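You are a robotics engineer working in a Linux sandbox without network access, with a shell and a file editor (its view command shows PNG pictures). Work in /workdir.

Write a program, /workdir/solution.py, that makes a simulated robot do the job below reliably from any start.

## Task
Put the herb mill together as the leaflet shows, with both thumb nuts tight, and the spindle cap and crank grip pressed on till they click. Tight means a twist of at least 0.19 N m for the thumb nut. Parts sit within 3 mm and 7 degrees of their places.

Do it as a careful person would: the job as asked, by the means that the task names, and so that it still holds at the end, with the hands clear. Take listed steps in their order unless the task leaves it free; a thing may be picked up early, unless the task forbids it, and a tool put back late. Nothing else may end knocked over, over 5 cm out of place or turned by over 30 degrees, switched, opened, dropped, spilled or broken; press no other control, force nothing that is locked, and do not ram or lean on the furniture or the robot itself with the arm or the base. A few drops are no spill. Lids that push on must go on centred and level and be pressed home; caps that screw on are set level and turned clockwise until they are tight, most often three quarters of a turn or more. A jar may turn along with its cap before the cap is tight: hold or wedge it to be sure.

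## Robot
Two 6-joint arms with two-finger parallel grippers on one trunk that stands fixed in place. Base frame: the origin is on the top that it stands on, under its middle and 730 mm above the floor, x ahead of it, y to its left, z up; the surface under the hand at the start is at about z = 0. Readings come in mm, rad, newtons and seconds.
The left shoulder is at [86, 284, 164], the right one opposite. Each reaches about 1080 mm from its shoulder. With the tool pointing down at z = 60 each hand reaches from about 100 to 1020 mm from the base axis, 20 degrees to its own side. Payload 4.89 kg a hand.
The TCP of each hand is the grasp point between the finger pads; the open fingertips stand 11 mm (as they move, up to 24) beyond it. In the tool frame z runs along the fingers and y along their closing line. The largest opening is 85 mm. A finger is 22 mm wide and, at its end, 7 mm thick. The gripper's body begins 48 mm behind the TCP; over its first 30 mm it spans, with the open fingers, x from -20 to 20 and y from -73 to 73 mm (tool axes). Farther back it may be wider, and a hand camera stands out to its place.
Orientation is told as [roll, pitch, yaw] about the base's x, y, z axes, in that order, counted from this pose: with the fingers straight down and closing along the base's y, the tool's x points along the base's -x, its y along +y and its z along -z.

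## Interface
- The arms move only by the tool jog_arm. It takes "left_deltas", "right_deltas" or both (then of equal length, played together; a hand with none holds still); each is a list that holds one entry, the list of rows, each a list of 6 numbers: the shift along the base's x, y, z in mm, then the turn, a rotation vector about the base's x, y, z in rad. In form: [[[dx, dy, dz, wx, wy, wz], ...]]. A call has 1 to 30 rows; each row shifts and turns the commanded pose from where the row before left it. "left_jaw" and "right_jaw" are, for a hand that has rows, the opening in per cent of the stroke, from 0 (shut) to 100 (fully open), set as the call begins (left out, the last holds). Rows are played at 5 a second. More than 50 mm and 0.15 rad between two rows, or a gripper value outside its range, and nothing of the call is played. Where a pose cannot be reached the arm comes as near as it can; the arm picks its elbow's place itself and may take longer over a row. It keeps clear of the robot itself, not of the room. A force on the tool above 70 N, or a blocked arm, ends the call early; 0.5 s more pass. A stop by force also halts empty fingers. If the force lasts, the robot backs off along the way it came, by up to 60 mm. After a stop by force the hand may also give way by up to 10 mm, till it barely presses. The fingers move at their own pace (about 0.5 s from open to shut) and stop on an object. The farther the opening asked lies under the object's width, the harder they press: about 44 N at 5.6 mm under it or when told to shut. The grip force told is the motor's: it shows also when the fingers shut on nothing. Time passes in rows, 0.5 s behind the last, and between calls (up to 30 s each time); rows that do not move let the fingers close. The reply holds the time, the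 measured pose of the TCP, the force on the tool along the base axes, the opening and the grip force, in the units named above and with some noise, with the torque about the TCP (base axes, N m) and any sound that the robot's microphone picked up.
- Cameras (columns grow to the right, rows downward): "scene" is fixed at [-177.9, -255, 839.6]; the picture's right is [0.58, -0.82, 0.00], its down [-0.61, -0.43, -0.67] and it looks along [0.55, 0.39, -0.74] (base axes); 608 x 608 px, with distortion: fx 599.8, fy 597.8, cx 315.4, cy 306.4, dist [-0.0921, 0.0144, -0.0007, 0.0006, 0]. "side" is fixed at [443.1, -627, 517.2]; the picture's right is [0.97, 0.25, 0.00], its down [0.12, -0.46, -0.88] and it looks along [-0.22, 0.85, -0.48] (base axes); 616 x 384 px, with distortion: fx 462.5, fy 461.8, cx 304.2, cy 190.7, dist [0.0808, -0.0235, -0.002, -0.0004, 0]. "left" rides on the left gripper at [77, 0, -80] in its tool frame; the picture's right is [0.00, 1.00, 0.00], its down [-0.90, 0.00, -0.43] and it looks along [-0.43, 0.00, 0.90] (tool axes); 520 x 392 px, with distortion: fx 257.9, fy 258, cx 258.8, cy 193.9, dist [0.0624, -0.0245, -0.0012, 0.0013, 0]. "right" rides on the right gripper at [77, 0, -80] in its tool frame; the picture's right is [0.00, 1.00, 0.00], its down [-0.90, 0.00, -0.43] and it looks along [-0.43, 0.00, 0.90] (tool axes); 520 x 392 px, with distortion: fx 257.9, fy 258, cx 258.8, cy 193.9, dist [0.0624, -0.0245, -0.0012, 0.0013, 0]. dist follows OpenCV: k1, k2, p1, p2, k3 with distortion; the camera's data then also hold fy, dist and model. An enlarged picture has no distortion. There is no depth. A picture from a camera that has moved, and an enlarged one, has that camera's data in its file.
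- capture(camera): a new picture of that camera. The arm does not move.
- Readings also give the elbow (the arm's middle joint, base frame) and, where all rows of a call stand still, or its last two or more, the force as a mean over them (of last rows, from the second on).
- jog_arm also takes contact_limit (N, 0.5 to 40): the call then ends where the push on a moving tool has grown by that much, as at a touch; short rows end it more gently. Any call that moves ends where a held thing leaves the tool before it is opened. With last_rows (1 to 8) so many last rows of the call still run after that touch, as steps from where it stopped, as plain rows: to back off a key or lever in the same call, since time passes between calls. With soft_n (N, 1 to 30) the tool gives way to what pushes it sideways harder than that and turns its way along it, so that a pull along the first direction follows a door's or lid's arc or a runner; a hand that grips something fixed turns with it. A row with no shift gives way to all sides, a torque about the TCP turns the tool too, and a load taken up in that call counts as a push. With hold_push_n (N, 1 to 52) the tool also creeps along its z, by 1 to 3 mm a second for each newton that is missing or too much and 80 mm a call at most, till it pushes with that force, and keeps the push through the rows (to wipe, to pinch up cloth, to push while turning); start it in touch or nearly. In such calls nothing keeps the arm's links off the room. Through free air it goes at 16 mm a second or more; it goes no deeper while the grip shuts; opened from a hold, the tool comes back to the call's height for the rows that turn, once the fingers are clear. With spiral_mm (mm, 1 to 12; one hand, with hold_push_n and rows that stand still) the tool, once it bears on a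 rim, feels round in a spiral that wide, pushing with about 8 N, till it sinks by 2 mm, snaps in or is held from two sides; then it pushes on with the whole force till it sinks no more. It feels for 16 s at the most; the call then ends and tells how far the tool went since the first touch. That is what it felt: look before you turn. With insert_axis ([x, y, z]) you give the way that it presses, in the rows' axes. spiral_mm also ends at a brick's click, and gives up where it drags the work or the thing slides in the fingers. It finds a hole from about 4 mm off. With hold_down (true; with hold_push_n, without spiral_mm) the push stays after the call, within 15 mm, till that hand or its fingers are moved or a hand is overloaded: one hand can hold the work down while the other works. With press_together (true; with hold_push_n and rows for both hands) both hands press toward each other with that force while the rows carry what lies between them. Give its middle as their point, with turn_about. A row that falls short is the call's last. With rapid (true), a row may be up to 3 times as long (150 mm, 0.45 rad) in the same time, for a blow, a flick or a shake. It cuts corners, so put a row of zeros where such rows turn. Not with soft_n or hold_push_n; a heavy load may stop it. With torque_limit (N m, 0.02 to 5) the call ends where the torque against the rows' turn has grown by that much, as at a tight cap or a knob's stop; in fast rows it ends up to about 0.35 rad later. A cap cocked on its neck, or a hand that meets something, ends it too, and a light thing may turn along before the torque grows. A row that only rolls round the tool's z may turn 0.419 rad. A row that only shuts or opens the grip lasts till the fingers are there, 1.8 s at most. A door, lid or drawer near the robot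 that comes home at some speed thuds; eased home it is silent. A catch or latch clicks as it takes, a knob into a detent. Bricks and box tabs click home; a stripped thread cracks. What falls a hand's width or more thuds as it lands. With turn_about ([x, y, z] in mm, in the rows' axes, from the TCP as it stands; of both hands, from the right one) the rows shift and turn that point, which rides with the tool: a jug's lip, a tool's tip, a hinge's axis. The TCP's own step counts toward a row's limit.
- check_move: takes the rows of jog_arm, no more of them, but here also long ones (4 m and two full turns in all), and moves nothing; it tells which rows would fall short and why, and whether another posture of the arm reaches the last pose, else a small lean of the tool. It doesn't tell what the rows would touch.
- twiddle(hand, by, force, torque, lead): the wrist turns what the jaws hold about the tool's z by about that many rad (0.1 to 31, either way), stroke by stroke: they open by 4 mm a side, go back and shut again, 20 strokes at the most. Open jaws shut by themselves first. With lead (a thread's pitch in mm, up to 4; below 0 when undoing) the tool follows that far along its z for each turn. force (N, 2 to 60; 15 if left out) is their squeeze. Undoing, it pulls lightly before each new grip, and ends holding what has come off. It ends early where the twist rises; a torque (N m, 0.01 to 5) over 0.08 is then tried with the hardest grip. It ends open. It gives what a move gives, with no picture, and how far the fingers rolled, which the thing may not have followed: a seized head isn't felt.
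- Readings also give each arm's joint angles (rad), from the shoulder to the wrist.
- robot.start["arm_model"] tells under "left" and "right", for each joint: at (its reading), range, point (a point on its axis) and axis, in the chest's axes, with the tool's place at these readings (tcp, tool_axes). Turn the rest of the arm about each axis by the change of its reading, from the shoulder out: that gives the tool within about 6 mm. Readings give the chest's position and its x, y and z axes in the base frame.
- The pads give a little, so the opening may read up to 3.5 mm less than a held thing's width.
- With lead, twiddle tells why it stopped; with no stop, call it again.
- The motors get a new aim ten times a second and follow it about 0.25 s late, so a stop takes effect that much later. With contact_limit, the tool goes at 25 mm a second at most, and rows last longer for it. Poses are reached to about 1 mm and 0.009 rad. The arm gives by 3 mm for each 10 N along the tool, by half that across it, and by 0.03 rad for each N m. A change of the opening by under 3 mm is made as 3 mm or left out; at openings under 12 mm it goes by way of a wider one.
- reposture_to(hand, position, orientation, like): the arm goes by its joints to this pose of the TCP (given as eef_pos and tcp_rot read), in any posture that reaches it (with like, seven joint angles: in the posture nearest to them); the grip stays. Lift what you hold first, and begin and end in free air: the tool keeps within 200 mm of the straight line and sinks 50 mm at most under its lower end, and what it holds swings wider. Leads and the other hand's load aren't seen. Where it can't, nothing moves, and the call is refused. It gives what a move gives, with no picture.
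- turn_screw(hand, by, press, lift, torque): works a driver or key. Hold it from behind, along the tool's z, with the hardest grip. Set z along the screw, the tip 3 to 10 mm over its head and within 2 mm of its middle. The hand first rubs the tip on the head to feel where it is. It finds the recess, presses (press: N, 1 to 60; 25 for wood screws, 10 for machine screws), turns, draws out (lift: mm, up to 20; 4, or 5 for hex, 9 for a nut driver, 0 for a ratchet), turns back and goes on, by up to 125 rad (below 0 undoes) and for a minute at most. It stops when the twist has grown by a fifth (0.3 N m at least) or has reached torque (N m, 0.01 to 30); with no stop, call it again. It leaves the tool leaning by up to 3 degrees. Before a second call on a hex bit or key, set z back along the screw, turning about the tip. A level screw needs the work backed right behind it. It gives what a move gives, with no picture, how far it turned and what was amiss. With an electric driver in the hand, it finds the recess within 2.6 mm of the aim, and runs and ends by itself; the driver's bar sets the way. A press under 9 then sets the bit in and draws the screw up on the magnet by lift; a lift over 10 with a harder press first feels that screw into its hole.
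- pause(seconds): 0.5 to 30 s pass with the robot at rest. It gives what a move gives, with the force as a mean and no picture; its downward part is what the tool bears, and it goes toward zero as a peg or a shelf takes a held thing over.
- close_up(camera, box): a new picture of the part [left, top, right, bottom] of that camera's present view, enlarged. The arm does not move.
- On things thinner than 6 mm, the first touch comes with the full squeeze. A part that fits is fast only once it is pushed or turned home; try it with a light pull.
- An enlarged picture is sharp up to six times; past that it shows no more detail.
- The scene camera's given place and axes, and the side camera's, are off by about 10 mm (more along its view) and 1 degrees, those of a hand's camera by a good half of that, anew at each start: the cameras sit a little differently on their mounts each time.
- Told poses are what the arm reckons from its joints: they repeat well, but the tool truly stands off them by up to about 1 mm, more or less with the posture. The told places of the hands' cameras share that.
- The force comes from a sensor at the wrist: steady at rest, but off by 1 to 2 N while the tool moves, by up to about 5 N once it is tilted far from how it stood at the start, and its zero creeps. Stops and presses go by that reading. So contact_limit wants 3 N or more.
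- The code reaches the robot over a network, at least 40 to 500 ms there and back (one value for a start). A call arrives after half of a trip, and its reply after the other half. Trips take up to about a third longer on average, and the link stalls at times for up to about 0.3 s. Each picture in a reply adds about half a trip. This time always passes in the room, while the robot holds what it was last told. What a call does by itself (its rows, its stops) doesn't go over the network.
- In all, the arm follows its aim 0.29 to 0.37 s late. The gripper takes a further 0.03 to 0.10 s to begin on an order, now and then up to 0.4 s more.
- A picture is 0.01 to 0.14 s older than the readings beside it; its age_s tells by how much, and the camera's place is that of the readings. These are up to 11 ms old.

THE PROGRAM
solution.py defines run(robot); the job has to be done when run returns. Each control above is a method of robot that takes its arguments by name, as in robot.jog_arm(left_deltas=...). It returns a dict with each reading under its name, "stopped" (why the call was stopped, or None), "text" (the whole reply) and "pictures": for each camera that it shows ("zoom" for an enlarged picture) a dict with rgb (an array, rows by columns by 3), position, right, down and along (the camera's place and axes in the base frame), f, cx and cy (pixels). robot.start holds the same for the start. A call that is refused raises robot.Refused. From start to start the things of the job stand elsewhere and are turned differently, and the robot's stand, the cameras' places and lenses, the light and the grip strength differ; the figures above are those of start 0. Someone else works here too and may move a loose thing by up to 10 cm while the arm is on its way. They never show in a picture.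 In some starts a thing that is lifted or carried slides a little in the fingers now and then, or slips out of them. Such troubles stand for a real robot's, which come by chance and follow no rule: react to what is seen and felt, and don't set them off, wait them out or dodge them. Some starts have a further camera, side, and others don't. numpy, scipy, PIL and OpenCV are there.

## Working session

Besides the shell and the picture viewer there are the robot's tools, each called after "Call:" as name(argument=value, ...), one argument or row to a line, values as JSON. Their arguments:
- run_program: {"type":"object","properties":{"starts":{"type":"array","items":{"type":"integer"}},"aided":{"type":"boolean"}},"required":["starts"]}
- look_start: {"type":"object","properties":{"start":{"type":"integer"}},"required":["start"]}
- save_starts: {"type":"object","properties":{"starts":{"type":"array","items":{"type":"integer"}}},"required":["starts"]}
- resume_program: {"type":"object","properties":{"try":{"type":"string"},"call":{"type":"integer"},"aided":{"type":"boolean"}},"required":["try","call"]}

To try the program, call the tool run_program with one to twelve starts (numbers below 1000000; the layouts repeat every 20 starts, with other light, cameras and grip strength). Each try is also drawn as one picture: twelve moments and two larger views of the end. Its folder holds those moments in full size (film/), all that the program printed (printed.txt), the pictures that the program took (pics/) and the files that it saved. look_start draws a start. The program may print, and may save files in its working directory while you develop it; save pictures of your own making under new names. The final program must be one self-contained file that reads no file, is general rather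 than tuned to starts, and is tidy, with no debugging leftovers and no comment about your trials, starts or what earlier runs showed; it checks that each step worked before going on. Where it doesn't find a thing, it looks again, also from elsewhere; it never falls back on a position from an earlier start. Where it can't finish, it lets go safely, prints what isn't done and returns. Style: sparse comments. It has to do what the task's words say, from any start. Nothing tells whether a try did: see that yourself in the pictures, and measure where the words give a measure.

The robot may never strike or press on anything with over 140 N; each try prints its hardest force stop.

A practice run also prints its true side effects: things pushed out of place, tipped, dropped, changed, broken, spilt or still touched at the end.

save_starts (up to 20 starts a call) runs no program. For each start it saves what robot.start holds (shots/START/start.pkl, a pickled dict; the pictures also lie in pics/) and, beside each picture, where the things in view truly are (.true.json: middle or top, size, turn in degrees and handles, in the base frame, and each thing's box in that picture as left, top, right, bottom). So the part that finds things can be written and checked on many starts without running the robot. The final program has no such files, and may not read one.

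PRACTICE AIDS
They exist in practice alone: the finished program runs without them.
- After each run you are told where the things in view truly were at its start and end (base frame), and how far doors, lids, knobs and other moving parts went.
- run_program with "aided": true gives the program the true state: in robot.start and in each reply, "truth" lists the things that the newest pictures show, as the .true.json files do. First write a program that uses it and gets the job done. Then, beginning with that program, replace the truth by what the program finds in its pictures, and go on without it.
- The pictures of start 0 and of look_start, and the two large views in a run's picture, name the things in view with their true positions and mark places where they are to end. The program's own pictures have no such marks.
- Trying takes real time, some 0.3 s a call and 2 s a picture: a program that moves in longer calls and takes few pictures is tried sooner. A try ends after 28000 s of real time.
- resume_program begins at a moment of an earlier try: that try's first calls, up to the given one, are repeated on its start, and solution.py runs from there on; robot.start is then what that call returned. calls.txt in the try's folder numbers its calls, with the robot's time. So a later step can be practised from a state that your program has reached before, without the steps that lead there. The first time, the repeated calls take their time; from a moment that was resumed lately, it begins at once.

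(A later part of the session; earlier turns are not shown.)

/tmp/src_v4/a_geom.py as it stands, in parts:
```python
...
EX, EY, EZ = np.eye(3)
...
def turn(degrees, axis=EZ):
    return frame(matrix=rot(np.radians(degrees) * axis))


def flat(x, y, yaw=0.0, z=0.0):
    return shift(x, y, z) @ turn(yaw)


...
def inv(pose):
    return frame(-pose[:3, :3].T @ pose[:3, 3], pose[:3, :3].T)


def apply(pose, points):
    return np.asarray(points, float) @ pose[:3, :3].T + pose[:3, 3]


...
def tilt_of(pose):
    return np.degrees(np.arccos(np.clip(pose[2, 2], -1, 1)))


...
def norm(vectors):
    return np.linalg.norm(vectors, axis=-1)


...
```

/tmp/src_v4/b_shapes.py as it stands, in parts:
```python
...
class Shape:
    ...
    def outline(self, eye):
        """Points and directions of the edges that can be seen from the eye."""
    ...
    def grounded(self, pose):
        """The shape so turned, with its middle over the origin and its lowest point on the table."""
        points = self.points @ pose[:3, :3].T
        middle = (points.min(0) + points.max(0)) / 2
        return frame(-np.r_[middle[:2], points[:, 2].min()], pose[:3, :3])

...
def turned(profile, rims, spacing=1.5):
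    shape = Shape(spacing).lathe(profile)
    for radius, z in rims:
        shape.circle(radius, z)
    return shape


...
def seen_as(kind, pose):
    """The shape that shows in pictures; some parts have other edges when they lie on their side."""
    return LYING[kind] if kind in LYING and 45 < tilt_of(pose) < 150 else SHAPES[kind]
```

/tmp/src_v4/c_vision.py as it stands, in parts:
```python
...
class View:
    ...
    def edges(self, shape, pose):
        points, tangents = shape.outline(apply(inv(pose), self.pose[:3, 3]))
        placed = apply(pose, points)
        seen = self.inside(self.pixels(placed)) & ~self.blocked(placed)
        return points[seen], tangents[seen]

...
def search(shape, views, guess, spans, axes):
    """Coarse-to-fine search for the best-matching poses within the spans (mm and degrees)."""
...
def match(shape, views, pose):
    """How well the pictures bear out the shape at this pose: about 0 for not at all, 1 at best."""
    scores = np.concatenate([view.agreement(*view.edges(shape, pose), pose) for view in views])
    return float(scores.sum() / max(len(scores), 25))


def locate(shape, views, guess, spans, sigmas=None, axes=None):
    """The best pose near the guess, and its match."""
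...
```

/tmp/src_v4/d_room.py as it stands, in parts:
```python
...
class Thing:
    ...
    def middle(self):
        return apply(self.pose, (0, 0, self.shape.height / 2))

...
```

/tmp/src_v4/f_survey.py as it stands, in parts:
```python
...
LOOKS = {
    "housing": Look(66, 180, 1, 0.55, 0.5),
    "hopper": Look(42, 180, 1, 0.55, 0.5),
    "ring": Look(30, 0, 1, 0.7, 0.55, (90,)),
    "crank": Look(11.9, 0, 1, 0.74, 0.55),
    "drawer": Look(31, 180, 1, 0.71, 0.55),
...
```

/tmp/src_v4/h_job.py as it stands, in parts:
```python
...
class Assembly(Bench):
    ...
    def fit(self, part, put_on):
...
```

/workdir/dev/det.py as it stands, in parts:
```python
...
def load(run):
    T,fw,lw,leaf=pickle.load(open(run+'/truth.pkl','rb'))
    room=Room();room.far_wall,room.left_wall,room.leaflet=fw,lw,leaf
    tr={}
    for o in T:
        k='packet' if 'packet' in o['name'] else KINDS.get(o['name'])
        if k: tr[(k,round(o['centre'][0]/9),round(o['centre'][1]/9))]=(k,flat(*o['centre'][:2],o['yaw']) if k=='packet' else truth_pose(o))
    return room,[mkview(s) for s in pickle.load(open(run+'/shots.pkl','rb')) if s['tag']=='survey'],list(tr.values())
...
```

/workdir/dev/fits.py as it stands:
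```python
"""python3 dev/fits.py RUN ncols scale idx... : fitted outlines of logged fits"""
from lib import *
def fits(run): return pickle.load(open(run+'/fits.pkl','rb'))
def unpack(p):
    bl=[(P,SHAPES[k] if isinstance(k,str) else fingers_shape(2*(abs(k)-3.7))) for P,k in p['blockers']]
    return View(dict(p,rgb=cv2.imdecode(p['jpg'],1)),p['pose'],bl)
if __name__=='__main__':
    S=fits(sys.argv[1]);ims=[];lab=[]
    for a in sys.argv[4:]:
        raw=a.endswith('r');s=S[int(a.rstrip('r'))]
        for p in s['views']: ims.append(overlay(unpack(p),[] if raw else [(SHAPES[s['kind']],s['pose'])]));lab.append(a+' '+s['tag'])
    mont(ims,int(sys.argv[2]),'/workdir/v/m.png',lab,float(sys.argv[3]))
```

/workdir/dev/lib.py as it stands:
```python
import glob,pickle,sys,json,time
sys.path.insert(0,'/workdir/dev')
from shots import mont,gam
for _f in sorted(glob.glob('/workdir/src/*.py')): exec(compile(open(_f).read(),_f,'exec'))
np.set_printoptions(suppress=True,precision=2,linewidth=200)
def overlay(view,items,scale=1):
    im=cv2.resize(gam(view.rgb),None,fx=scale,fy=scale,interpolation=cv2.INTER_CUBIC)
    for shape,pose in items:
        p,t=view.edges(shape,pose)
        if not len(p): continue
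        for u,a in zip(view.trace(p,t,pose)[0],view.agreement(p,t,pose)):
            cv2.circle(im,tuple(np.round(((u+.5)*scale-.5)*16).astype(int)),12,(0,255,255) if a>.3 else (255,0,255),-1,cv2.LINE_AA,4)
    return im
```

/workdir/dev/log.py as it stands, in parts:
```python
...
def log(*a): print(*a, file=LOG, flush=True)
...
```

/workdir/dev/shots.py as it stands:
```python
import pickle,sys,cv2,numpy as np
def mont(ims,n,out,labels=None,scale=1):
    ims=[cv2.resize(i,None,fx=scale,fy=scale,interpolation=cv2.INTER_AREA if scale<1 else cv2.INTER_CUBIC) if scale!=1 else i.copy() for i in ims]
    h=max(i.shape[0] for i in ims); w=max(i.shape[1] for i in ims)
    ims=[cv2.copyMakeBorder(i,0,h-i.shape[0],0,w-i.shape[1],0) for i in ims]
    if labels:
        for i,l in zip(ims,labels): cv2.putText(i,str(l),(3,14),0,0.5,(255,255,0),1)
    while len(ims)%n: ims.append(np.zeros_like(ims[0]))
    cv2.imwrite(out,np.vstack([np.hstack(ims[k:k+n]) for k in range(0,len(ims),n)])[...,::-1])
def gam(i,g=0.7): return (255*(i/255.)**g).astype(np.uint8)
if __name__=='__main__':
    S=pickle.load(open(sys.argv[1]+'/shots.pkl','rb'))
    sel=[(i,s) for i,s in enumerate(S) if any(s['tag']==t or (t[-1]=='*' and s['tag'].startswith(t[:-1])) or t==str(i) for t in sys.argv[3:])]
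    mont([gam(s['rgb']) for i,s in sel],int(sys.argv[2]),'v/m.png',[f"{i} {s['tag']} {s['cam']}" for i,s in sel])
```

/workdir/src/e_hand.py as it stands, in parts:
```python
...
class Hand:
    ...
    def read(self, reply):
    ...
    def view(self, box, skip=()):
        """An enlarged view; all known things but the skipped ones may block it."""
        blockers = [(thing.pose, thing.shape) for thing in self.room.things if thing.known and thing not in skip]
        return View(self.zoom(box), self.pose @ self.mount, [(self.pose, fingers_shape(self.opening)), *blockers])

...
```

```bash
cd /workdir && python3 dev/fits.py runs/048_start126 3 1.0 177r 194r 194 196r 202r 202; sed -n '/^def seen_as/,/^$/p' src/*.py; grep -n "cap" src/b_shapes.py; sed -n '/^class Shape/,/^def housing/p' src/b_shapes.py | head -130
```

```text
def seen_as(kind, pose):
    """The shape that shows in pictures; some parts have other edges when they lie on their side."""
    return LYING[kind] if kind in LYING and 45 < tilt_of(pose) < 150 else SHAPES[kind]

240:    "cap": turned([(10, 0), (10, 12), (7, 15)], [(5.5, 0), (10, 0), (10, 12), (7, 15)], 1.2),
class Shape:
    """A thing's visible edges, and the convex solids that hide edges and that the arms avoid."""

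    def __init__(self, spacing=2.0):
        self.spacing = spacing
        self.points, self.tangents = np.zeros((0, 3)), np.zeros((0, 3))
        self.solids, self.cones, self.blocks, self.rims = [], [], [], []

    def add(self, points, tangents):
        self.points = np.r_[self.points, points]
        self.tangents = np.r_[self.tangents, np.broadcast_to(tangents, points.shape)]
        return self

    def line(self, start, end, least=3):
        start, end = np.array(start, float), np.array(end, float)
        count = max(least, int(norm(end - start) / self.spacing))
        share = 0.04 + 0.92 * (np.arange(count)[:, None] + 0.5) / count
        return self.add(start + share * (end - start), unit(end - start))

    def polygon(self, corners, z):
        for start, end in zip(corners, corners[1:] + corners[:1]):
            self.line((*start, z), (*end, z))
        return self

    def rectangle(self, half_x, y0, y1, z):
        return self.polygon([(-half_x, y0), (half_x, y0), (half_x, y1), (-half_x, y1)], z)

    def circle(self, radius, z, x=0.0):
        self.rims.append((radius, z, x))
        out = spokes(max(17, int(2 * np.pi * radius / self.spacing)))
        return self.add(out * radius + (x, 0, z), np.cross(EZ, out))

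    def fluted(self, radius, z, flutes, depth, phase):
        self.rims.append((radius, z, 0.0))
        out = spokes(7 * flutes)
        wave = flutes * (np.arctan2(out[:, 1:2], out[:, :1]) - np.radians(phase))
        along = np.cross(EZ, out) - out * flutes * depth * np.sin(wave)
        return self.add(out * radius * (1 + depth * np.cos(wave)) + (0, 0, z), unit(along))

    def box(self, xs, ys, zs):
        low, high = np.sort(np.array([xs, ys, zs], float)).T
        self.solids.append((np.r_[np.eye(3), -np.eye(3)], np.r_[high, -low]))
        self.blocks.append([*(low + high) / 2, *(high - low) / 2, 0.0])
        return self

    def lathe(self, profile, x=0.0):
        """A turned body from (radius, height) pairs; its outline depends on the point of view."""
        out = spokes(20)
        for (r0, z0), (r1, z1) in zip(profile, profile[1:]):
            normals = unit(out - (r1 - r0) / (z1 - z0) * EZ)
            offsets = np.sum(normals * (out * r0 * 0.988 + (x, 0, z0)), 1)
            self.solids.append((np.r_[normals, [EZ, -EZ]], np.r_[offsets, z1 + 0.2, 0.2 - z0]))
            self.cones.append((x, r0, z0, r1, z1))
            self.blocks.append([x, 0, (z0 + z1) / 2, 0, 0, (z1 - z0) / 2, max(r0, r1)])
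        return self

    def hides(self, points, eye):
        hidden = np.zeros(len(points), bool)
        for normals, offsets in self.solids:
            rate = (eye - points) @ normals.T
            cut = (offsets - 0.35 - points @ normals.T) / np.where(rate == 0, 1e-12, rate)
            enter = np.where(rate < 0, cut, 0).max(1).clip(0)
            hidden |= enter < np.where(rate >= 0, cut, 1).min(1).clip(None, 1)
        return hidden

    def outline(self, eye):
        """Points and directions of the edges that can be seen from the eye."""
        edges = Shape(self.spacing).add(self.points, self.tangents)
        for x, r0, z0, r1, z1 in self.cones:
            dx, dy, dz = eye - (x, 0, z0)
            cosine = (r0 + (r1 - r0) / (z1 - z0) * dz) / max(np.hypot(dx, dy), 1e-6)
            if abs(cosine) < 0.85:
                for angle in np.arctan2(dy, dx) + np.array([-1, 1]) * np.arccos(cosine):
                    out = np.array([np.cos(angle), np.sin(angle), 0])
                    edges.line(out * r0 + (x, 0, z0), out * r1 + (x, 0, z1), 1)
        seen = ~self.hides(edges.points, eye)
        return edges.points[seen], edges.tangents[seen]

    def grounded(self, pose):
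        """The shape so turned, with its middle over the origin and its lowest point on the table."""
        points = self.points @ pose[:3, :3].T
        middle = (points.min(0) + points.max(0)) / 2
        return frame(-np.r_[middle[:2], points[:, 2].min()], pose[:3, :3])

    @cached_property
    def height(self):
        return max(block[2] + block[5] for block in self.blocks)

    @cached_property
    def balls(self):
        """Spheres (x, y, z, radius) that roughly fill the shape."""
        balls = []
        for *centre, hx, hy, hz, radius in self.blocks:
            half = np.array([hx + radius, hy + radius, hz])
            size = np.clip(half.min(), 3.0, 9.0)
            reach = np.maximum(half - size, 0)
            axes = [np.linspace(-r, r, int(np.ceil(r / 9)) + 1) for r in reach]
            grid = np.stack(np.meshgrid(*axes), -1).reshape(-1, 3)
            if radius:
                grid[:, :2] *= np.minimum(1, reach[0] / np.maximum(norm(grid[:, :2]), 1e-9))[:, None]
            balls.append(np.c_[grid + centre, np.full(len(grid), size)])
        return np.concatenate(balls)


STUD_X, STUD_TOP, PIN_X, PIN_TOP = 62.0, 104.0, 70.2, 19.0
BUSH_TOP, FRONT_Y, FLOOR_Z = 66.2, -44.8, 10.0
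SPINDLE_LENGTH, SPINDLE_SHOULDER, SPINDLE_IN_STAND = 109.0, 88.2, 4.0
GRIP_PROFILE = [(9, 0), (13, 16), (13, 25), (11, 29), (6, 31)]
PAD_LENGTH = 37.6
LEAFLET_LEAN, LEAFLET_HALF, LEAFLET_TOP = np.radians(59.0), 216.0, 266.0


def fingertip(opening):
    """How far the fingertips stand beyond the TCP."""
    return np.sqrt(57.0 ** 2 - (opening / 2 - 6) ** 2) - 32.8


def pads_shape(opening):
    shape, tip = Shape(1.6), fingertip(opening)
    root = tip - PAD_LENGTH
    for side in (-1, 1):
        face, inner, outer = side * (opening / 2 + np.array([0, 1.57, 6.62]))
        shape.line((-11.02, face, root), (-11.02, face, tip - 4.8)).line((-6.2, face, tip), (6.2, face, tip), 10)
        shape.line((11.02, inner, root), (11.02, inner, tip - 4.8))
        shape.line((11.02, outer, root), (11.02, outer, tip - 4.8))
        shape.line((11.02, inner, root), (11.02, outer, root), 7).line((11.02, face, root), (-11.02, face, root), 6)
        shape.line((9.42, face, tip - 1.23), (9.42, outer, tip - 1.23), 7)
    return shape
```

View /workdir/v/m.png

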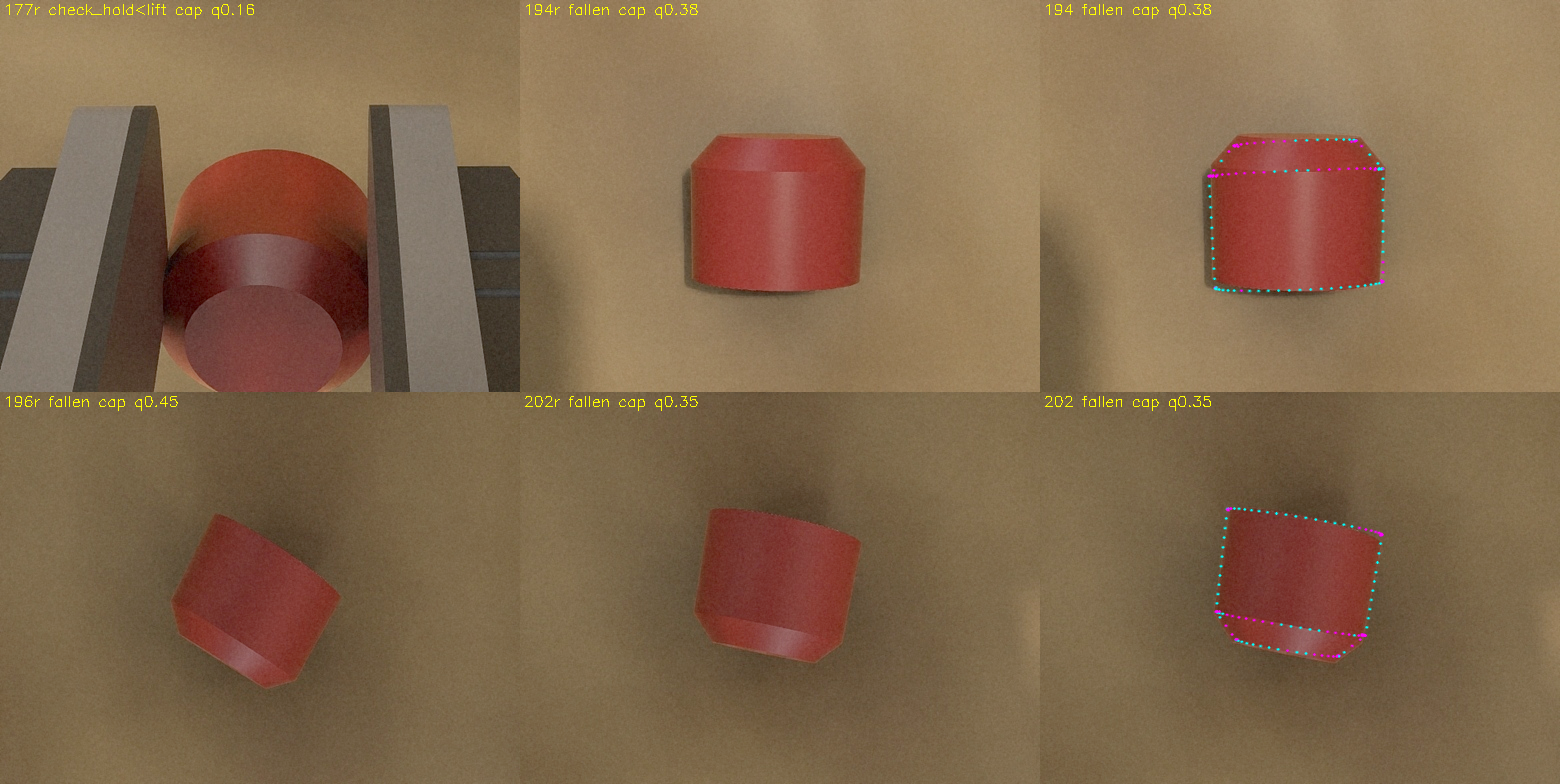

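```bash
cd /workdir && python3 - <<'EOF'
import glob,re,collections
import numpy as np
# vertical slides at check_hold by kind
for f in sorted(glob.glob('runs/*/log.txt')):
    L=open(f).read().split('\n')
    for i,l in enumerate(L[:-1]):
        m=re.match(r'\s+fit(\d+) check_hold<(\w+) (\w+) q([\d.]+) d\[(.*?)\]',l); m2=re.match(r'\s+fit(\d+) check_hold<(\w+) (\w+) q([\d.]+) d\[(.*?)\] at \[(.*?)\]',L[i+1])
        if m and m2 and m.group(3) in ('cap','nut','grip','spring','cone') and (float(m.group(4))<0.35 or float(m2.group(4))>float(m.group(4))+0.1):
            z1=float(re.search(r'at \[(.*?)\]',l).group(1).split()[2]); z2=float(m2.group(6).split()[2])
            g=[x for x in L[max(0,i-4):i] if x.startswith('#')]
            print(f.split('/')[1], m.group(1), m.group(2), m.group(3), m.group(4), m2.group(4), 'dz %.1f'%(z2-z1), m2.group(5), re.search(r'w\S+ g\S+',g[-1]).group(0) if g else '')
EOF
grep -n "check_hold.*cap" runs/045_start115/log.txt | cut -c1-130;  grep -n "check_hold.*cap" runs/048_start125/log.txt | cut -c1-130
```

```text
017_start2 70 lift spring 0.54 0.70 dz -6.0   5.9  -0.    3.9  -0.  -14.8   0.  w14.7 g26
029_start20 150 approach grip 0.34 0.42 dz 2.3 -0.1  0.2 12.4  0.   0.   0.  w25.7 g30
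031_start11 82 lift spring 0.38 0.52 dz 1.1 -0.  0. 11. -0.  0. -0. w14.8 g27
031_start12 37 lift spring 0.42 0.54 dz 2.0  0.   0.  12.2  0.   0.   0.  w14.0 g33
031_start12 60 lift spring 0.43 0.57 dz 0.6  0.   0.  10.7  0.   0.   0.  w14.9 g33
031_start14 62 approach spring 0.45 0.56 dz 0.9 -0.  0. 11.  0.  0. -0. w14.7 g35
031_start14 106 approach nut 0.48 0.77 dz -2.5 -0.   0.1  7.3 -0.   0.  -0.  w24.9 g35
031_start17 36 lift spring 0.35 0.56 dz 0.9  0.   0.  10.8  0.   0.   0.  w14.1 g26
031_start21 74 approach spring 0.26 0.62 dz 3.2  0.   0.  13.1  0.   0.  -0.  w14.1 g33
031_start22 48 lift spring 0.49 0.68 dz -3.4 0.  0.  6.7 0.  0.  0.  w14.3 g32
031_start29 140 approach grip 0.43 0.55 dz 2.4  0.  -0.1 12.5  0.   0.  -0.  w25.6 g39
031_start53 36 lift spring 0.40 0.52 dz 0.9 -0.  0. 11.  0.  0.  0. w14.4 g40
031_start53 70 lift spring 0.39 0.52 dz 0.9 -0.  -0.  10.8  0.  -0.  -0.  w15.1 g40
031_start56 52 lift spring 0.40 0.53 dz 1.6 -0.  -0.  11.5 -0.  -0.   0.  w15.1 g44
032_start24 49 lift spring 0.23 0.48 dz 1.3  0.   0.  11.4  0.   0.   0.  w14.3 g35
032_start24 82 lift spring 0.43 0.57 dz 0.8  0.  -0.  10.9  0.   0.   0.  w14.9 g35
032_start25 51 lift spring 0.36 0.72 dz 1.3  0.   0.  11.4  0.   0.   0.  w14.0 g41
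032_start27 52 lift spring 0.27 0.49 dz -1.9 0.  0.  8.2 0.  0.  0.  w15.4 g34
032_start27 80 lift spring 0.26 0.50 dz 2.6 -0.   0.  12.7 -0.   0.   0.  w14.4 g36
032_start28 184 lift grip 0.12 0.29 dz -2.6  0.2 -0.3  7.4  0.   0.   0.  w25.5 g24
032_start28 186 approach grip 0.29 0.28 dz -2.6  0.1 -0.5  7.4  0.   0.  -0.  w25.5 g24
032_start28 190 approach grip 0.31 0.41 dz 1.6 -0.2 -0.3 11.9  0.   0.   0.  w25.5 g24
032_start31 113 lift spring 0.37 0.54 dz 0.9 -0.  -0.  10.8 -0.   0.   0.  w14.1 g27
032_start34 41 lift spring 0.40 0.58 dz 1.4 -0.  -0.  11.5  0.  -0.  -0.  w14.8 g34
032_start42 52 lift spring 0.46 0.68 dz -5.0 -0.  0.  5.  0. -0.  0. w14.3 g39
032_start58 45 lift spring 0.45 0.65 dz 1.8 -0.  -0.  11.8  0.   0.  -0.  w14.8 g31
032_start58 112 lift spring 0.38 0.62 dz 1.0 -0. -0. 11.  0.  0. -0. w14.1 g32
032_start73 31 lift spring 0.49 0.62 dz 0.3  0.  -0.  10.3  0.   0.   0.  w14.5 g22
038_start16 31 lift nut 0.22 0.32 dz 0.4  0.  -0.3 10.8  0.   0.   0.  w24.8 g45
038_start16 35 lift cap 0.19 0.20 dz 0.2  0.  -0.1 10.3  0.   0.  -0.  w19.6 g45
038_start16 39 lift grip 0.09 0.13 dz 0.3  0.2 -0.2 10.6  0.   0.   0.  w25.6 g45
038_start16 43 lift cone 0.15 0.22 dz 0.7  0.1 -0.2 10.7  0.  -0.   0.1 w31.6 g45
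038_start16 47 lift spring 0.15 0.55 dz 2.6 -0.   0.  12.6 -0.   0.  -0.  w14.4 g45
043_start27 76 lift spring 0.34 0.51 dz 1.4  0.   0.  11.2  0.   0.   0.  w15.4 g35
043_start28 80 lift spring 0.30 0.65 dz -1.8 -0.   0.   8.4 -0.   0.   0.  w13.9 g23
043_start41 67 lift spring 0.36 0.50 dz 2.2 -0.   0.  11.9  0.   0.   0.  w14.4 g32
043_start43 88 lift spring 0.31 0.54 dz 1.5  0.   0.  11.5 -0.   0.   0.  w14.8 g28
043_start44 49 lift spring 0.38 0.50 dz -3.9 0. 0. 6. 0. 0. 0. w14.8 g44
043_start57 36 lift spring 0.43 0.57 dz 1.3 -0.   0.  11.3  0.   0.   0.  w15.2 g30
043_start57 60 lift spring 0.32 0.41 dz 1.1  0.   0.  11.2  0.   0.  -0.  w15.2 g30
043_start57 62 approach spring 0.36 0.55 dz 1.5 -0.   0.  11.5 -0.   0.  -0.  w14.4 g31
043_start58 41 lift spring 0.45 0.60 dz 1.1 -0.   0.  11.2  0.   0.   0.  w14.8 g32
043_start58 70 lift spring 0.42 0.56 dz 1.8  0.  -0.  11.9  0.   0.   0.  w14.1 g31
043_start73 89 approach spring 0.41 0.52 dz 1.5 -0.  -0.  11.4  0.  -0.  -0.  w14.8 g22
044_start102 76 lift spring 0.35 0.51 dz 1.0 -0.  -0.  11.1  0.   0.   0.  w13.9 g40
044_start103 69 lift spring 0.47 0.62 dz 1.2 -0.   0.  11.2  0.   0.   0.  w14.7 g23
044_start106 85 lift spring 0.36 0.50 dz -7.7  0.   0.   2.4  0.   0.  -0.  w14.7 g31
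045_start111 49 lift spring 0.44 0.55 dz -6.5 -0.   0.   3.7  0.   0.  -0.  w14.4 g32
045_start111 77 lift spring 0.38 0.52 dz 1.0  0.  0. 11.  0.  0.  0. w15.2 g33
045_start113 31 lift spring 0.49 0.65 dz 0.7  0.   0.  10.7  0.   0.   0.  w14.4 g41
045_start113 66 lift spring 0.31 0.57 dz 0.9  0.   0.  10.9  0.   0.   0.  w14.0 g40
045_start114 65 lift spring 0.53 0.73 dz 1.3 -0.1 -0.  11.2 -0.   0.   0.  w15.2 g45
045_start115 33 lift spring 0.39 0.55 dz 0.6 -0.1 -0.  10.6  0.  -0.   0.  w14.8 g36
045_start115 56 lift spring 0.40 0.53 dz 2.9  0.   0.  12.9  0.   0.   0.  w15.2 g36
045_start117 36 lift spring 0.42 0.54 dz 1.7 -0.   0.  11.6  0.   0.   0.  w15.2 g34
045_start117 60 lift spring 0.35 0.67 dz -1.0 -0.   0.   8.7 -0.   0.   0.  w13.9 g34
045_start117 159 approach cap 0.44 0.86 dz 3.2 -0.2 -0.  13.3 -0.   0.  -0.  w19.5 g34
045_start118 44 lift spring 0.41 0.62 dz 1.0  0.  -0.  10.9  0.   0.   0.  w14.7 g39
045_start118 73 lift spring 0.54 0.67 dz 0.5  0.   0.  10.7 -0.   0.  -0.  w14.0 g39
045_start119 46 lift spring 0.53 0.65 dz 0.6  0.  -0.  10.6  0.   0.   0.  w15.2 g37
046_start115 52 lift spring 0.52 0.67 dz 0.9 -0. -0.  9.  0.  0.  0. w15.2 g36
046_start115 138 approach grip 0.47 0.58 dz 1.7  1.5 -1.2  9.9 -1.7 -1.7  0.  w25.7 g36
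046_start130 67 lift spring 0.40 0.55 dz 1.4  0.   0.   9.4  0.   0.  -0.  w14.8 g27
046_start134 66 approach spring 0.40 0.67 dz 2.7  0.  -0.  10.5 -0.   0.  -0.  w13.9 g28
046_start135 58 lift spring 0.38 0.63 dz 1.4 -0.   0.   9.6  0.   0.   0.  w14.8 g36
047_start15 28 lift spring 0.46 0.61 dz 0.9  0.  -0.   9.1  0.   0.   0.  w15.2 g22
047_start15 51 lift spring 0.49 0.69 dz 1.1  0.   0.   9.2  0.   0.  -0.  w14.0 g22
047_start3 76 lift spring 0.44 0.57 dz 0.9  0.  -0.   9.1  0.   0.   0.  w14.8 g22
048_start121 85 lift spring 0.47 0.60 dz 1.1  0.   0.   9.3  0.  -0.  -0.  w14.4 g28
048_start122 41 lift spring 0.14 0.27 dz 6.3 -0.  -0.  14.2  0.   0.  -0.  w14.4 g36
048_start123 70 lift spring 0.45 0.62 dz 0.7  0.  -0.   8.9  0.   0.   0.  w14.1 g30
048_start124 49 lift spring 0.30 0.43 dz -6.5 0.  0.  1.8 0.  0.  0.  w14.4 g25
048_start124 83 lift spring 0.40 0.65 dz 1.9 -0.   0.   9.9  0.   0.   0.  w14.1 g25
048_start125 36 lift spring 0.44 0.61 dz 0.5 0.  0.  8.6 0.  0.  0.  w14.0 g44
048_start125 142 lift grip 0.41 0.55 dz 0.9 -0.2 -0.6  9.5 -0.8  0.2  0.  w25.5 g44
048_start126 85 lift spring 0.28 0.36 dz 1.0  0.   0.   8.9  0.   0.  -0.  w14.8 g40
048_start126 87 approach spring 0.28 0.43 dz 0.4  0.  -0.   8.4  0.   0.   0.  w14.8 g39
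048_start126 164 approach grip 0.21 0.47 dz 3.3 -0.  -0.1 11.7 -0.3  0.  -0.  w25.5 g39
048_start126 177 lift cap 0.16 0.22 dz 8.9  2.6  1.  16.9  1.1 -4.1  0.  w19.6 g39
048_start129 64 approach spring 0.44 0.55 dz 0.2 -0.   0.   8.5  0.   0.  -0.  w15.4 g31
571:   fit152 check_hold<lift cap q0.83 d[-0.3 -0.1  0.2  0.   0.   0. ] at [246.   88.2  40.1] yaw 0.0
572:   fit153 check_hold<lift cap q0.83 d[-0.2 -0.1 10.3  0.   0.   0. ] at [246.1  88.2  40.1] yaw 0.0
574:   fit154 check_hold<approach cap q0.40 d[-0.7  0.   0.3  0.   0.   0. ] at [388.8   6.4 163.8] yaw 5.1
575:   fit155 check_hold<approach cap q0.41 d[ 0.3 -0.  12.4  0.   0.   0. ] at [389.8   6.4 165.9] yaw 5.1
591:   fit157 check_hold<lift cap q0.87 d[0.1 0.  0.8 0.  0.  0. ] at [304.  -27.6  41.1] yaw -0.0
592:   fit158 check_hold<lift cap q0.87 d[ 0.1  0.1  8.9 -0.1 -0.1 -0. ] at [303.9 -27.5  41.2] yaw -0.0
594:   fit159 check_hold<approach cap q0.88 d[-0.1  0.2  0.2  0.   0.   0. ] at [392.8  98.8 162.5] yaw 0.0
595:   fit160 check_hold<approach cap q0.88 d[-0.1  0.2  8.3  0.1  0.  -0. ] at [392.8  98.8 162.6] yaw 0.0
```

```bash
cd /workdir && sed -n '/^def turned/,/^def seen_as/p' src/b_shapes.py; sed -n '/^def match/,$p' src/c_vision.py
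```

```text
def turned(profile, rims, spacing=1.5):
    shape = Shape(spacing).lathe(profile)
    for radius, z in rims:
        shape.circle(radius, z)
    return shape


SHAPES = {
    "housing": housing_shape(),
    "drawer": drawer_shape(),
    "stand": stand_shape(),
    "packet": Shape(2.5).rectangle(21, -35, 35, 20).rectangle(21, -35, 35, 0).box((-21, 21), (-35, 35), (0, 20)),
    "mill": Shape().box((-80, 80), (-80, 55), (0, 66)).box((-85, 85), (-30, 30), (66, 173)),
    "way": Shape().box((-46, 46), (-165, -45), (0, 60)),
    "mount": Shape().lathe([(52, 0), (52, 45), (38, 46), (38, 92)]).box((-115, 72), (-28, 28), (90, 114)),
    "spindle": spindle_shape(),
    "spring": turned([(7.4, 1), (7.4, 11)], [(7.4, 10.5), (5.4, 10.5), (7.4, 1)], 1.0),
    "cone": cone_shape(),
    "ring": turned([(25, 0), (25, 30)], [(25, 30), (19.45, 30), (25, 0)], 2.0),
    "hopper": hopper_shape(),
    "nut": turned([(7.8, 0), (7.8, 7.5), (12.3, 7.9), (12.3, 22)],
                  [(12.3, 22), (3.45, 22), (12.3, 7.9), (7.8, 0), (3.45, 0)], 1.2),
    "crank": crank_shape(),
    "cap": turned([(10, 0), (10, 12), (7, 15)], [(5.5, 0), (10, 0), (10, 12), (7, 15)], 1.2),
    "grip": turned(GRIP_PROFILE, GRIP_PROFILE[:-1]),
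}
LYING = {"spring": turned([(7, 1), (7, 11)], [(7, z) for z in (0.3, 3, 6, 9, 11.7)], 1.0),
         "cone": turned([(15.6, 0), (15.6, 8), (8.6, 20)], [(15.6, 0), (8.6, 20)], 1.2),
         "grip": turned(GRIP_PROFILE, GRIP_PROFILE[::4], 1.2)}


def seen_as(kind, pose):
def match(shape, views, pose):
    """How well the pictures bear out the shape at this pose: about 0 for not at all, 1 at best."""
    scores = np.concatenate([view.agreement(*view.edges(shape, pose), pose) for view in views])
    return float(scores.sum() / max(len(scores), 25))


def locate(shape, views, guess, spans, sigmas=None, axes=None):
    """The best pose near the guess, and its match."""
    spans, axes = np.array(spans, float), level(guess) if axes is None else axes
    sigmas = spans if sigmas is None else np.array(sigmas, float)
    poses = [refine(shape, views, guess, six, sigmas, axes) for six in search(shape, views, guess, spans, axes)]
    scores = [match(shape, views, pose) for pose in poses]
    return poses[int(np.argmax(scores))], max(scores)
```

```bash
cd /workdir && cat > /tmp/capfit.py <<'EOF'
import sys; sys.path.insert(0,'/workdir/dev')
from fits import *
S=fits('runs/048_start126')
idx=[i for i,s in enumerate(S) if s['tag'].startswith('fallen cap') and norm(s['pose'][:2,3]-(412,-38))<12]
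print(idx)
V=[(unpack(S[i]['views'][0]),S[i]['pose']) for i in idx]
def score(r0,r1,z1,r2,z2,tilt=90,inner=True):
    sh=turned([(r0,0),(r1,z1),(r2,z2)],[(5.5,0),(r0,0)]+[(r1,z1)]*inner+[(r2,z2)],1.2)
    out=[]
    for v,p in V:
        yaw=np.degrees(np.arctan2(p[1,2],p[0,2])); mid=apply(p,(0,0,7.5))
        best=0
        for y in (-120,):
            g=flat(*mid[:2],y)@sh.grounded(turn(tilt,EY))
            best=max(best,locate(sh,[v],g,[3,3,0,0,0,8],axes=flat(*mid[:2]))[1])
        out.append(best)
    return np.round(out,2)
print(score(10,10,12,7,15))
for r0,r1 in ((10,10),(9.5,10),(9.6,9.9),(9.4,9.8),(9,10)):
  for z1,z2 in ((12,15),(12.5,15.5),(12,15.5),(13,16),(12,16)):
    print(r0,r1,z1,z2,score(r0,r1,z1,7,z2,90-np.degrees((r1-r0)/z1)))
EOF
OMP_NUM_THREADS=1 python3 /tmp/capfit.py
```

```text
[194, 196, 199, 202, 207]
[0.41 0.46 0.4  0.37 0.38]
10 10 12 15 [0.41 0.46 0.4  0.37 0.38]
10 10 12.5 15.5 [0.48 0.46 0.46 0.43 0.43]
10 10 12 15.5 [0.47 0.5  0.47 0.43 0.46]
10 10 13 16 [0.46 0.37 0.38 0.38 0.38]
10 10 12 16 [0.42 0.41 0.38 0.36 0.38]
9.5 10 12 15 [0.55 0.51 0.46 0.43 0.4 ]
9.5 10 12.5 15.5 [0.53 0.41 0.39 0.4  0.38]
9.5 10 12 15.5 [0.57 0.56 0.53 0.5  0.51]
9.5 10 13 16 [0.47 0.39 0.32 0.33 0.29]
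9.5 10 12 16 [0.44 0.43 0.36 0.34 0.33]
9.6 9.9 12 15 [0.38 0.47 0.48 0.43 0.43]
9.6 9.9 12.5 15.5 [0.44 0.45 0.42 0.42 0.42]
9.6 9.9 12 15.5 [0.48 0.48 0.49 0.49 0.49]
9.6 9.9 13 16 [0.38 0.32 0.35 0.32 0.34]
9.6 9.9 12 16 [0.41 0.39 0.41 0.37 0.4 ]
9.4 9.8 12 15 [0.44 0.47 0.43 0.43 0.42]
9.4 9.8 12.5 15.5 [0.49 0.46 0.41 0.37 0.39]
9.4 9.8 12 15.5 [0.52 0.51 0.51 0.49 0.5 ]
9.4 9.8 13 16 [0.4  0.32 0.33 0.31 0.27]
9.4 9.8 12 16 [0.45 0.41 0.4  0.38 0.39]
9 10 12 15 [0.59 0.55 0.54 0.51 0.52]
9 10 12.5 15.5 [0.61 0.58 0.56 0.54 0.54]
9 10 12 15.5 [0.48 0.47 0.48 0.46 0.44]
9 10 13 16 [0.56 0.45 0.43 0.41 0.44]
9 10 12 16 [0.4  0.32 0.31 0.34 0.29]
```

```bash
cd /workdir && cat > /tmp/capfit2.py <<'EOF'
import sys; sys.path.insert(0,'/workdir/dev')
from fits import *
S=fits('runs/048_start126'); S2=fits('runs/048_start125')
L=[(unpack(S[i]['views'][0]),S[i]['pose']) for i in (194,196,199,202,207)]
U=[(unpack(S[i]['views'][0]),S[i]['pose']) for i in (190,192,191,193,175,176)]+[(unpack(S2[i]['views'][0]),S2[i]['pose']) for i in (157,159)]
def shape(p):
    r0,r1,z1,r2,z2=p
    return turned([(r0,0),(r1,z1),(r2,z2)],[(5.5,0),(r0,0),(r1,z1),(r2,z2)],1.2)
def score(p,tilt):
    sh=shape(p); out=[]
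    for v,P in L:
        mid=apply(P,(0,0,7.5)); g=flat(*mid[:2],-120)@sh.grounded(turn(tilt,EY))
        out.append(locate(sh,[v],g,[3,3,0,0,0,8],axes=flat(*mid[:2]))[1])
    for v,P in U:
        g=P.copy()
        if tilt_of(P)>170: g[2,3]=p[4]
        out.append(locate(sh,[v],g,[1,1,0,0,0,0],[1,1,.4*(P[2,3]>20),0,0,0])[1])
    return np.round(out,2)
p=np.array([9.5,10,12,7,15.3,87.]); best=score(p[:5],p[5]); print(score([10,10,12,7,15],90))
for it in range(3):
    for k,st in enumerate((.25,.15,.3,.25,.25,2.5)):
        for sg in (-1,1):
            q=p.copy(); q[k]+=sg*st; s=score(q[:5],q[5])
            if s.sum()>best.sum()+.005: p,best=q,s; break
    print(p,best)
EOF
OMP_NUM_THREADS=1 timeout 550 python3 /tmp/capfit2.py; python3 dev/fits.py runs/048_start126 2 1.3 192r 193r 176r 207r
```

```text
[0.41 0.46 0.4  0.37 0.38 0.72 0.96 0.85 0.73 0.84 0.8  0.85 0.85]
[ 9.75 10.   12.    7.   15.3  87.  ] [0.61 0.61 0.6  0.61 0.63 0.45 0.81 0.65 0.68 0.84 0.71 0.81 0.78]
[10.  10.  12.   7.  15.3 87. ] [0.65 0.62 0.61 0.61 0.64 0.73 0.96 0.86 0.71 0.84 0.79 0.84 0.82]
[10.  10.  12.   7.  15.3 87. ] [0.65 0.62 0.61 0.61 0.64 0.73 0.96 0.86 0.71 0.84 0.79 0.84 0.82]
```

View /workdir/v/m.png

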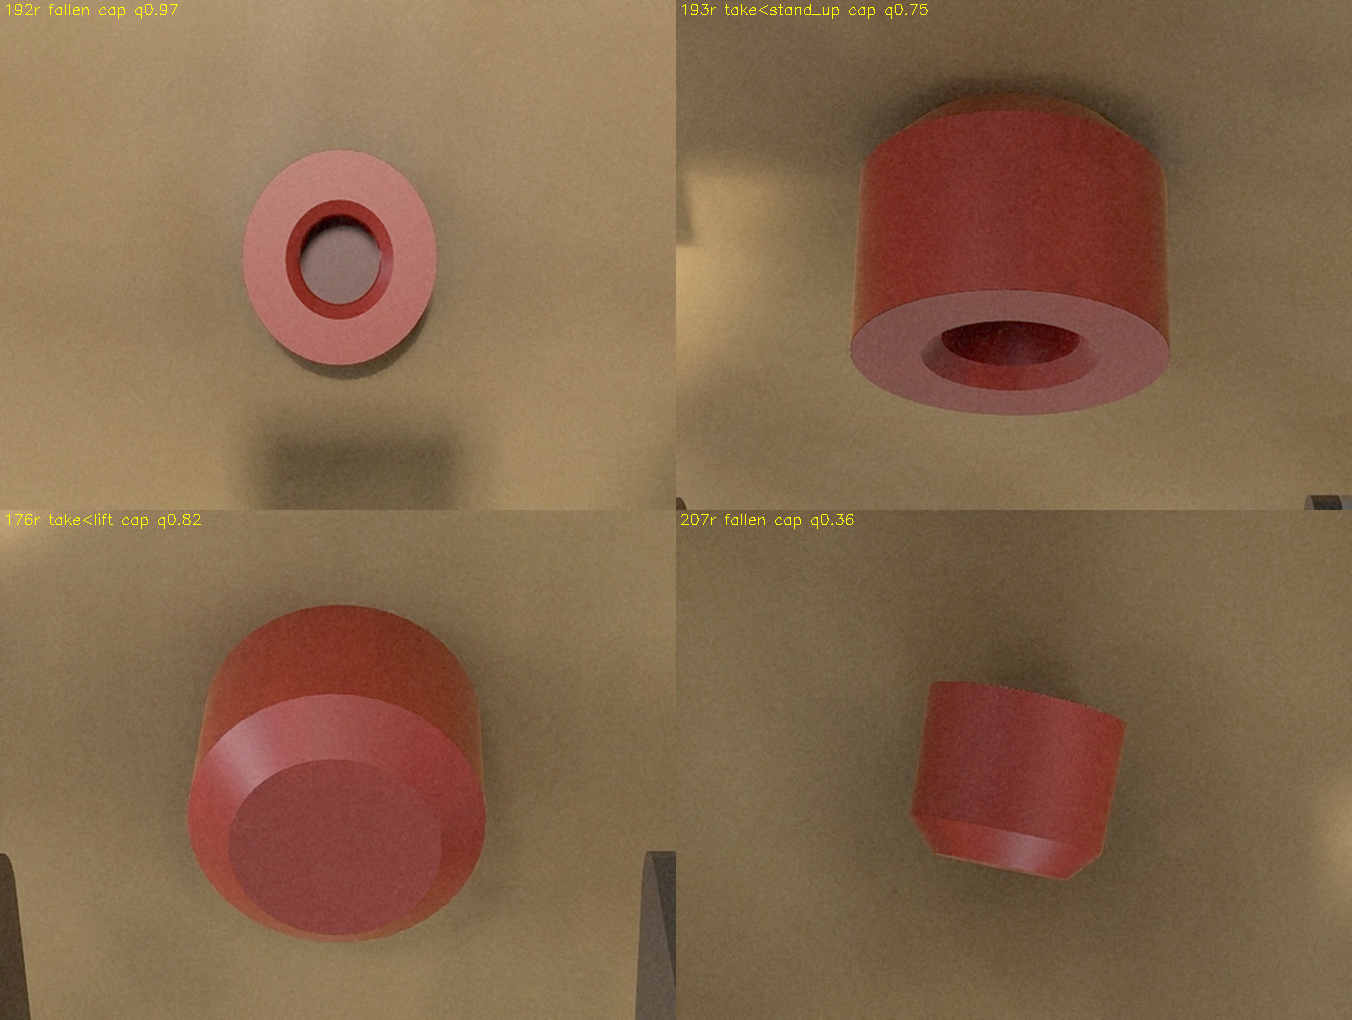

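```bash
cd /workdir && cat > /tmp/fallchk.py <<'EOF'
import sys, glob; sys.path.insert(0,'/workdir/dev')
from fits import *
import lib
def fallen2(thing, view, free):
    place, fits, kind = thing.middle[:2], [], thing.kind
    ahead = np.degrees(np.arctan2(thing.pose[1, 2], thing.pose[0, 2]))
    headings = ahead + (np.arange(-75, 90, 30) if kind in ("spring", "ring") else np.arange(0, 360, 30))
    for tilt in (0,) * (kind != "spindle") + LOOKS[kind].falls:
        for yaw in headings if tilt % 180 else (0,):
            guess = flat(*place, yaw) @ thing.shape.grounded(turn(tilt, EY)) if tilt else flat(*place)
            shape, swing = seen_as(kind, guess), 15 * (tilt % 180 > 0 or kind == "cone")
            lie = free * (tilt % 180 > 0)
            pose, quality = locate(shape, [view], guess, [8, 8, 0, 0, 0, swing], [8, 8, lie / 6, 0, lie, swing], axes=flat(*place, yaw, thing.middle[2]))
            in_sight = len(view.edges(shape, pose)[0]) / len(shape.outline(apply(inv(pose), view.pose[:3, 3]))[0])
            fits.append((pose, quality * min(in_sight + 0.15, 1)))
    return sorted(fits, key=lambda f: -f[1])
runs = sorted(glob.glob('runs/04[2-8]_*/fits.pkl'))[int(sys.argv[1])::2]
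for f in runs:
    S = pickle.load(open(f, 'rb'))
    for i, s in enumerate(S):
        if s['tag'].startswith('fallen') and (tilt_of(s['pose']) > 20 or float(s['tag'][-4:]) < .45):
            v = unpack(s['views'][0]); t = Thing(s['kind'], s['guess'])
            b = fallen2(t, v, 3.0)
            other = next((q for p, q in b if np.degrees(np.arccos(np.clip(p[:3, 2] @ b[0][0][:3, 2], -1, 1))) > 25 and not (s['kind'] in ('spring', 'ring') and abs(p[:3, 2] @ b[0][0][:3, 2]) > .9)), 0)
            print(f.split('/')[1], i, s['tag'], f"t{tilt_of(s['pose']):.0f} -> {b[0][1]:.2f} t{tilt_of(b[0][0]):.0f} z{apply(b[0][0], (0,0,t.shape.height/2))[2]:.1f} moved {norm((b[0][0]-s['pose'])[:3,3]):.1f} next {other:.2f}", flush=True)
EOF
export OMP_NUM_THREADS=1; (timeout 560 python3 /tmp/fallchk.py 0 > /tmp/fa0.txt & timeout 560 python3 /tmp/fallchk.py 1 > /tmp/fa1.txt; wait); cat /tmp/fa0.txt /tmp/fa1.txt | sort -k4,4 -k5,5 | sed 's/_start/ /; s/fallen //'
```

```text
045 115 187 cap q0.03 t90 -> 0.07 t90 z10.0 moved 17.6 next 0.06
045 115 190 cap q0.03 t90 -> 0.06 t0 z7.5 moved 14.3 next 0.05
045 115 184 cap q0.04 t90 -> 0.05 t91 z10.0 moved 8.2 next 0.05
045 115 168 cap q0.05 t90 -> 0.08 t90 z10.0 moved 13.6 next 0.08
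045 115 181 cap q0.06 t90 -> 0.07 t90 z10.0 moved 8.6 next 0.06
045 115 176 cap q0.07 t90 -> 0.09 t93 z10.0 moved 12.2 next 0.07
045 115 159 cap q0.08 t90 -> 0.07 t89 z10.0 moved 14.8 next 0.07
048 126 180 cap q0.09 t90 -> 0.11 t90 z10.0 moved 0.1 next 0.10
048 126 183 cap q0.11 t90 -> 0.13 t90 z10.0 moved 7.3 next 0.12
048 126 210 cap q0.12 t90 -> 0.11 t91 z10.0 moved 16.3 next 0.10
045 115 165 cap q0.14 t90 -> 0.16 t91 z10.0 moved 4.7 next 0.16
045 115 162 cap q0.25 t90 -> 0.49 t86 z10.0 moved 4.3 next 0.47
048 126 202 cap q0.35 t90 -> 0.62 t86 z9.9 moved 0.9 next 0.44
048 126 207 cap q0.36 t90 -> 0.45 t88 z9.9 moved 11.7 next 0.43
048 126 199 cap q0.37 t90 -> 0.63 t86 z10.0 moved 0.8 next 0.44
048 126 194 cap q0.38 t90 -> 0.64 t87 z10.2 moved 0.7 next 0.37
048 126 196 cap q0.45 t90 -> 0.54 t88 z10.0 moved 0.4 next 0.48
042 24 76 cap q0.53 t90 -> 0.76 t86 z9.9 moved 0.8 next 0.55
042 24 73 cap q0.55 t90 -> 0.77 t86 z9.8 moved 0.8 next 0.55
048 126 190 cap q0.76 t180 -> 0.72 t180 z7.5 moved 0.0 next 0.36
048 126 187 cap q0.77 t180 -> 0.74 t180 z7.5 moved 0.0 next 0.37
048 126 192 cap q0.97 t180 -> 0.96 t180 z7.5 moved 0.0 next 0.47
042 24 42 cone q0.80 t90 -> 0.84 t89 z16.2 moved 0.2 next 0.45
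042 24 45 cone q0.80 t90 -> 0.83 t89 z16.3 moved 0.2 next 0.45
044 101 48 grip q0.13 t76 -> 0.14 t90 z13.0 moved 31.0 next 0.14
048 121 53 grip q0.14 t76 -> 0.14 t77 z12.6 moved 1.8 next 0.14
048 126 43 grip q0.14 t76 -> 0.15 t89 z13.1 moved 29.9 next 0.13
048 126 47 grip q0.15 t90 -> 0.20 t89 z13.0 moved 8.5 next 0.17
044 101 44 grip q0.19 t76 -> 0.19 t76 z12.5 moved 1.8 next 0.17
044 106 55 grip q0.19 t90 -> 0.21 t90 z12.9 moved 11.7 next 0.20
048 121 45 grip q0.23 t90 -> 0.27 t92 z12.8 moved 0.5 next 0.24
048 121 49 grip q0.24 t76 -> 0.23 t75 z12.4 moved 2.6 next 0.19
048 126 55 grip q0.26 t76 -> 0.25 t75 z12.5 moved 0.2 next 0.20
044 106 40 grip q0.27 t90 -> 0.44 t92 z12.8 moved 0.5 next 0.27
048 126 51 grip q0.27 t90 -> 0.23 t76 z12.6 moved 15.4 next 0.22
044 106 32 grip q0.28 t76 -> 0.28 t75 z12.5 moved 2.5 next 0.23
044 106 53 grip q0.29 t90 -> 0.28 t89 z13.1 moved 0.2 next 0.28
044 101 40 grip q0.30 t76 -> 0.28 t75 z12.5 moved 0.9 next 0.24
044 106 57 grip q0.30 t90 -> 0.30 t76 z12.5 moved 12.9 next 0.30
044 106 44 grip q0.34 t0 -> 0.37 t90 z13.1 moved 24.7 next 0.34
048 126 39 grip q0.34 t90 -> 0.49 t92 z13.0 moved 0.5 next 0.22
044 106 36 grip q0.42 t76 -> 0.41 t76 z12.5 moved 0.7 next 0.38
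044 106 48 grip q0.43 t90 -> 0.56 t95 z13.2 moved 28.3 next 0.42
042 24 32 grip q0.71 t90 -> 0.74 t89 z13.4 moved 0.3 next 0.36
042 24 36 grip q0.71 t90 -> 0.73 t89 z13.4 moved 0.2 next 0.40
046 134 119 nut q0.55 t180 -> 0.56 t180 z11.0 moved 0.0 next 0.52
043 43 41 nut q0.66 t90 -> 0.71 t91 z12.7 moved 0.6 next 0.49
043 43 51 nut q0.66 t90 -> 0.71 t90 z12.8 moved 0.6 next 0.54
043 43 49 nut q0.67 t90 -> 0.74 t91 z12.8 moved 0.7 next 0.53
042 24 81 nut q0.68 t90 -> 0.69 t91 z12.9 moved 0.7 next 0.52
042 24 84 nut q0.68 t90 -> 0.69 t91 z12.8 moved 0.7 next 0.52
043 43 46 nut q0.69 t90 -> 0.76 t91 z12.9 moved 0.7 next 0.57
042 24 87 nut q0.71 t90 -> 0.71 t91 z12.8 moved 0.7 next 0.53
043 43 38 nut q0.72 t90 -> 0.70 t90 z12.9 moved 0.7 next 0.43
046 134 121 nut q0.76 t90 -> 0.76 t90 z12.6 moved 0.4 next 0.52
042 24 100 spindle q0.55 t90 -> 0.55 t91 z4.1 moved 0.9 next 0.51
042 24 103 spindle q0.79 t90 -> 0.79 t90 z3.8 moved 108.9 next 0.79
042 24 104 spindle q0.81 t90 -> 0.81 t89 z3.9 moved 109.2 next 0.81
042 24 51 spring q0.04 t90 -> 0.07 t0 z5.5 moved 8.6 next 0.05
042 24 63 spring q0.06 t0 -> 0.06 t91 z7.4 moved 8.9 next 0.05
042 24 59 spring q0.13 t0 -> 0.12 t0 z5.5 moved 0.3 next 0.11
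042 24 67 spring q0.43 t90 -> 0.42 t90 z7.3 moved 0.9 next 0.32
042 24 55 spring q0.49 t90 -> 0.46 t89 z7.3 moved 0.4 next 0.26
```

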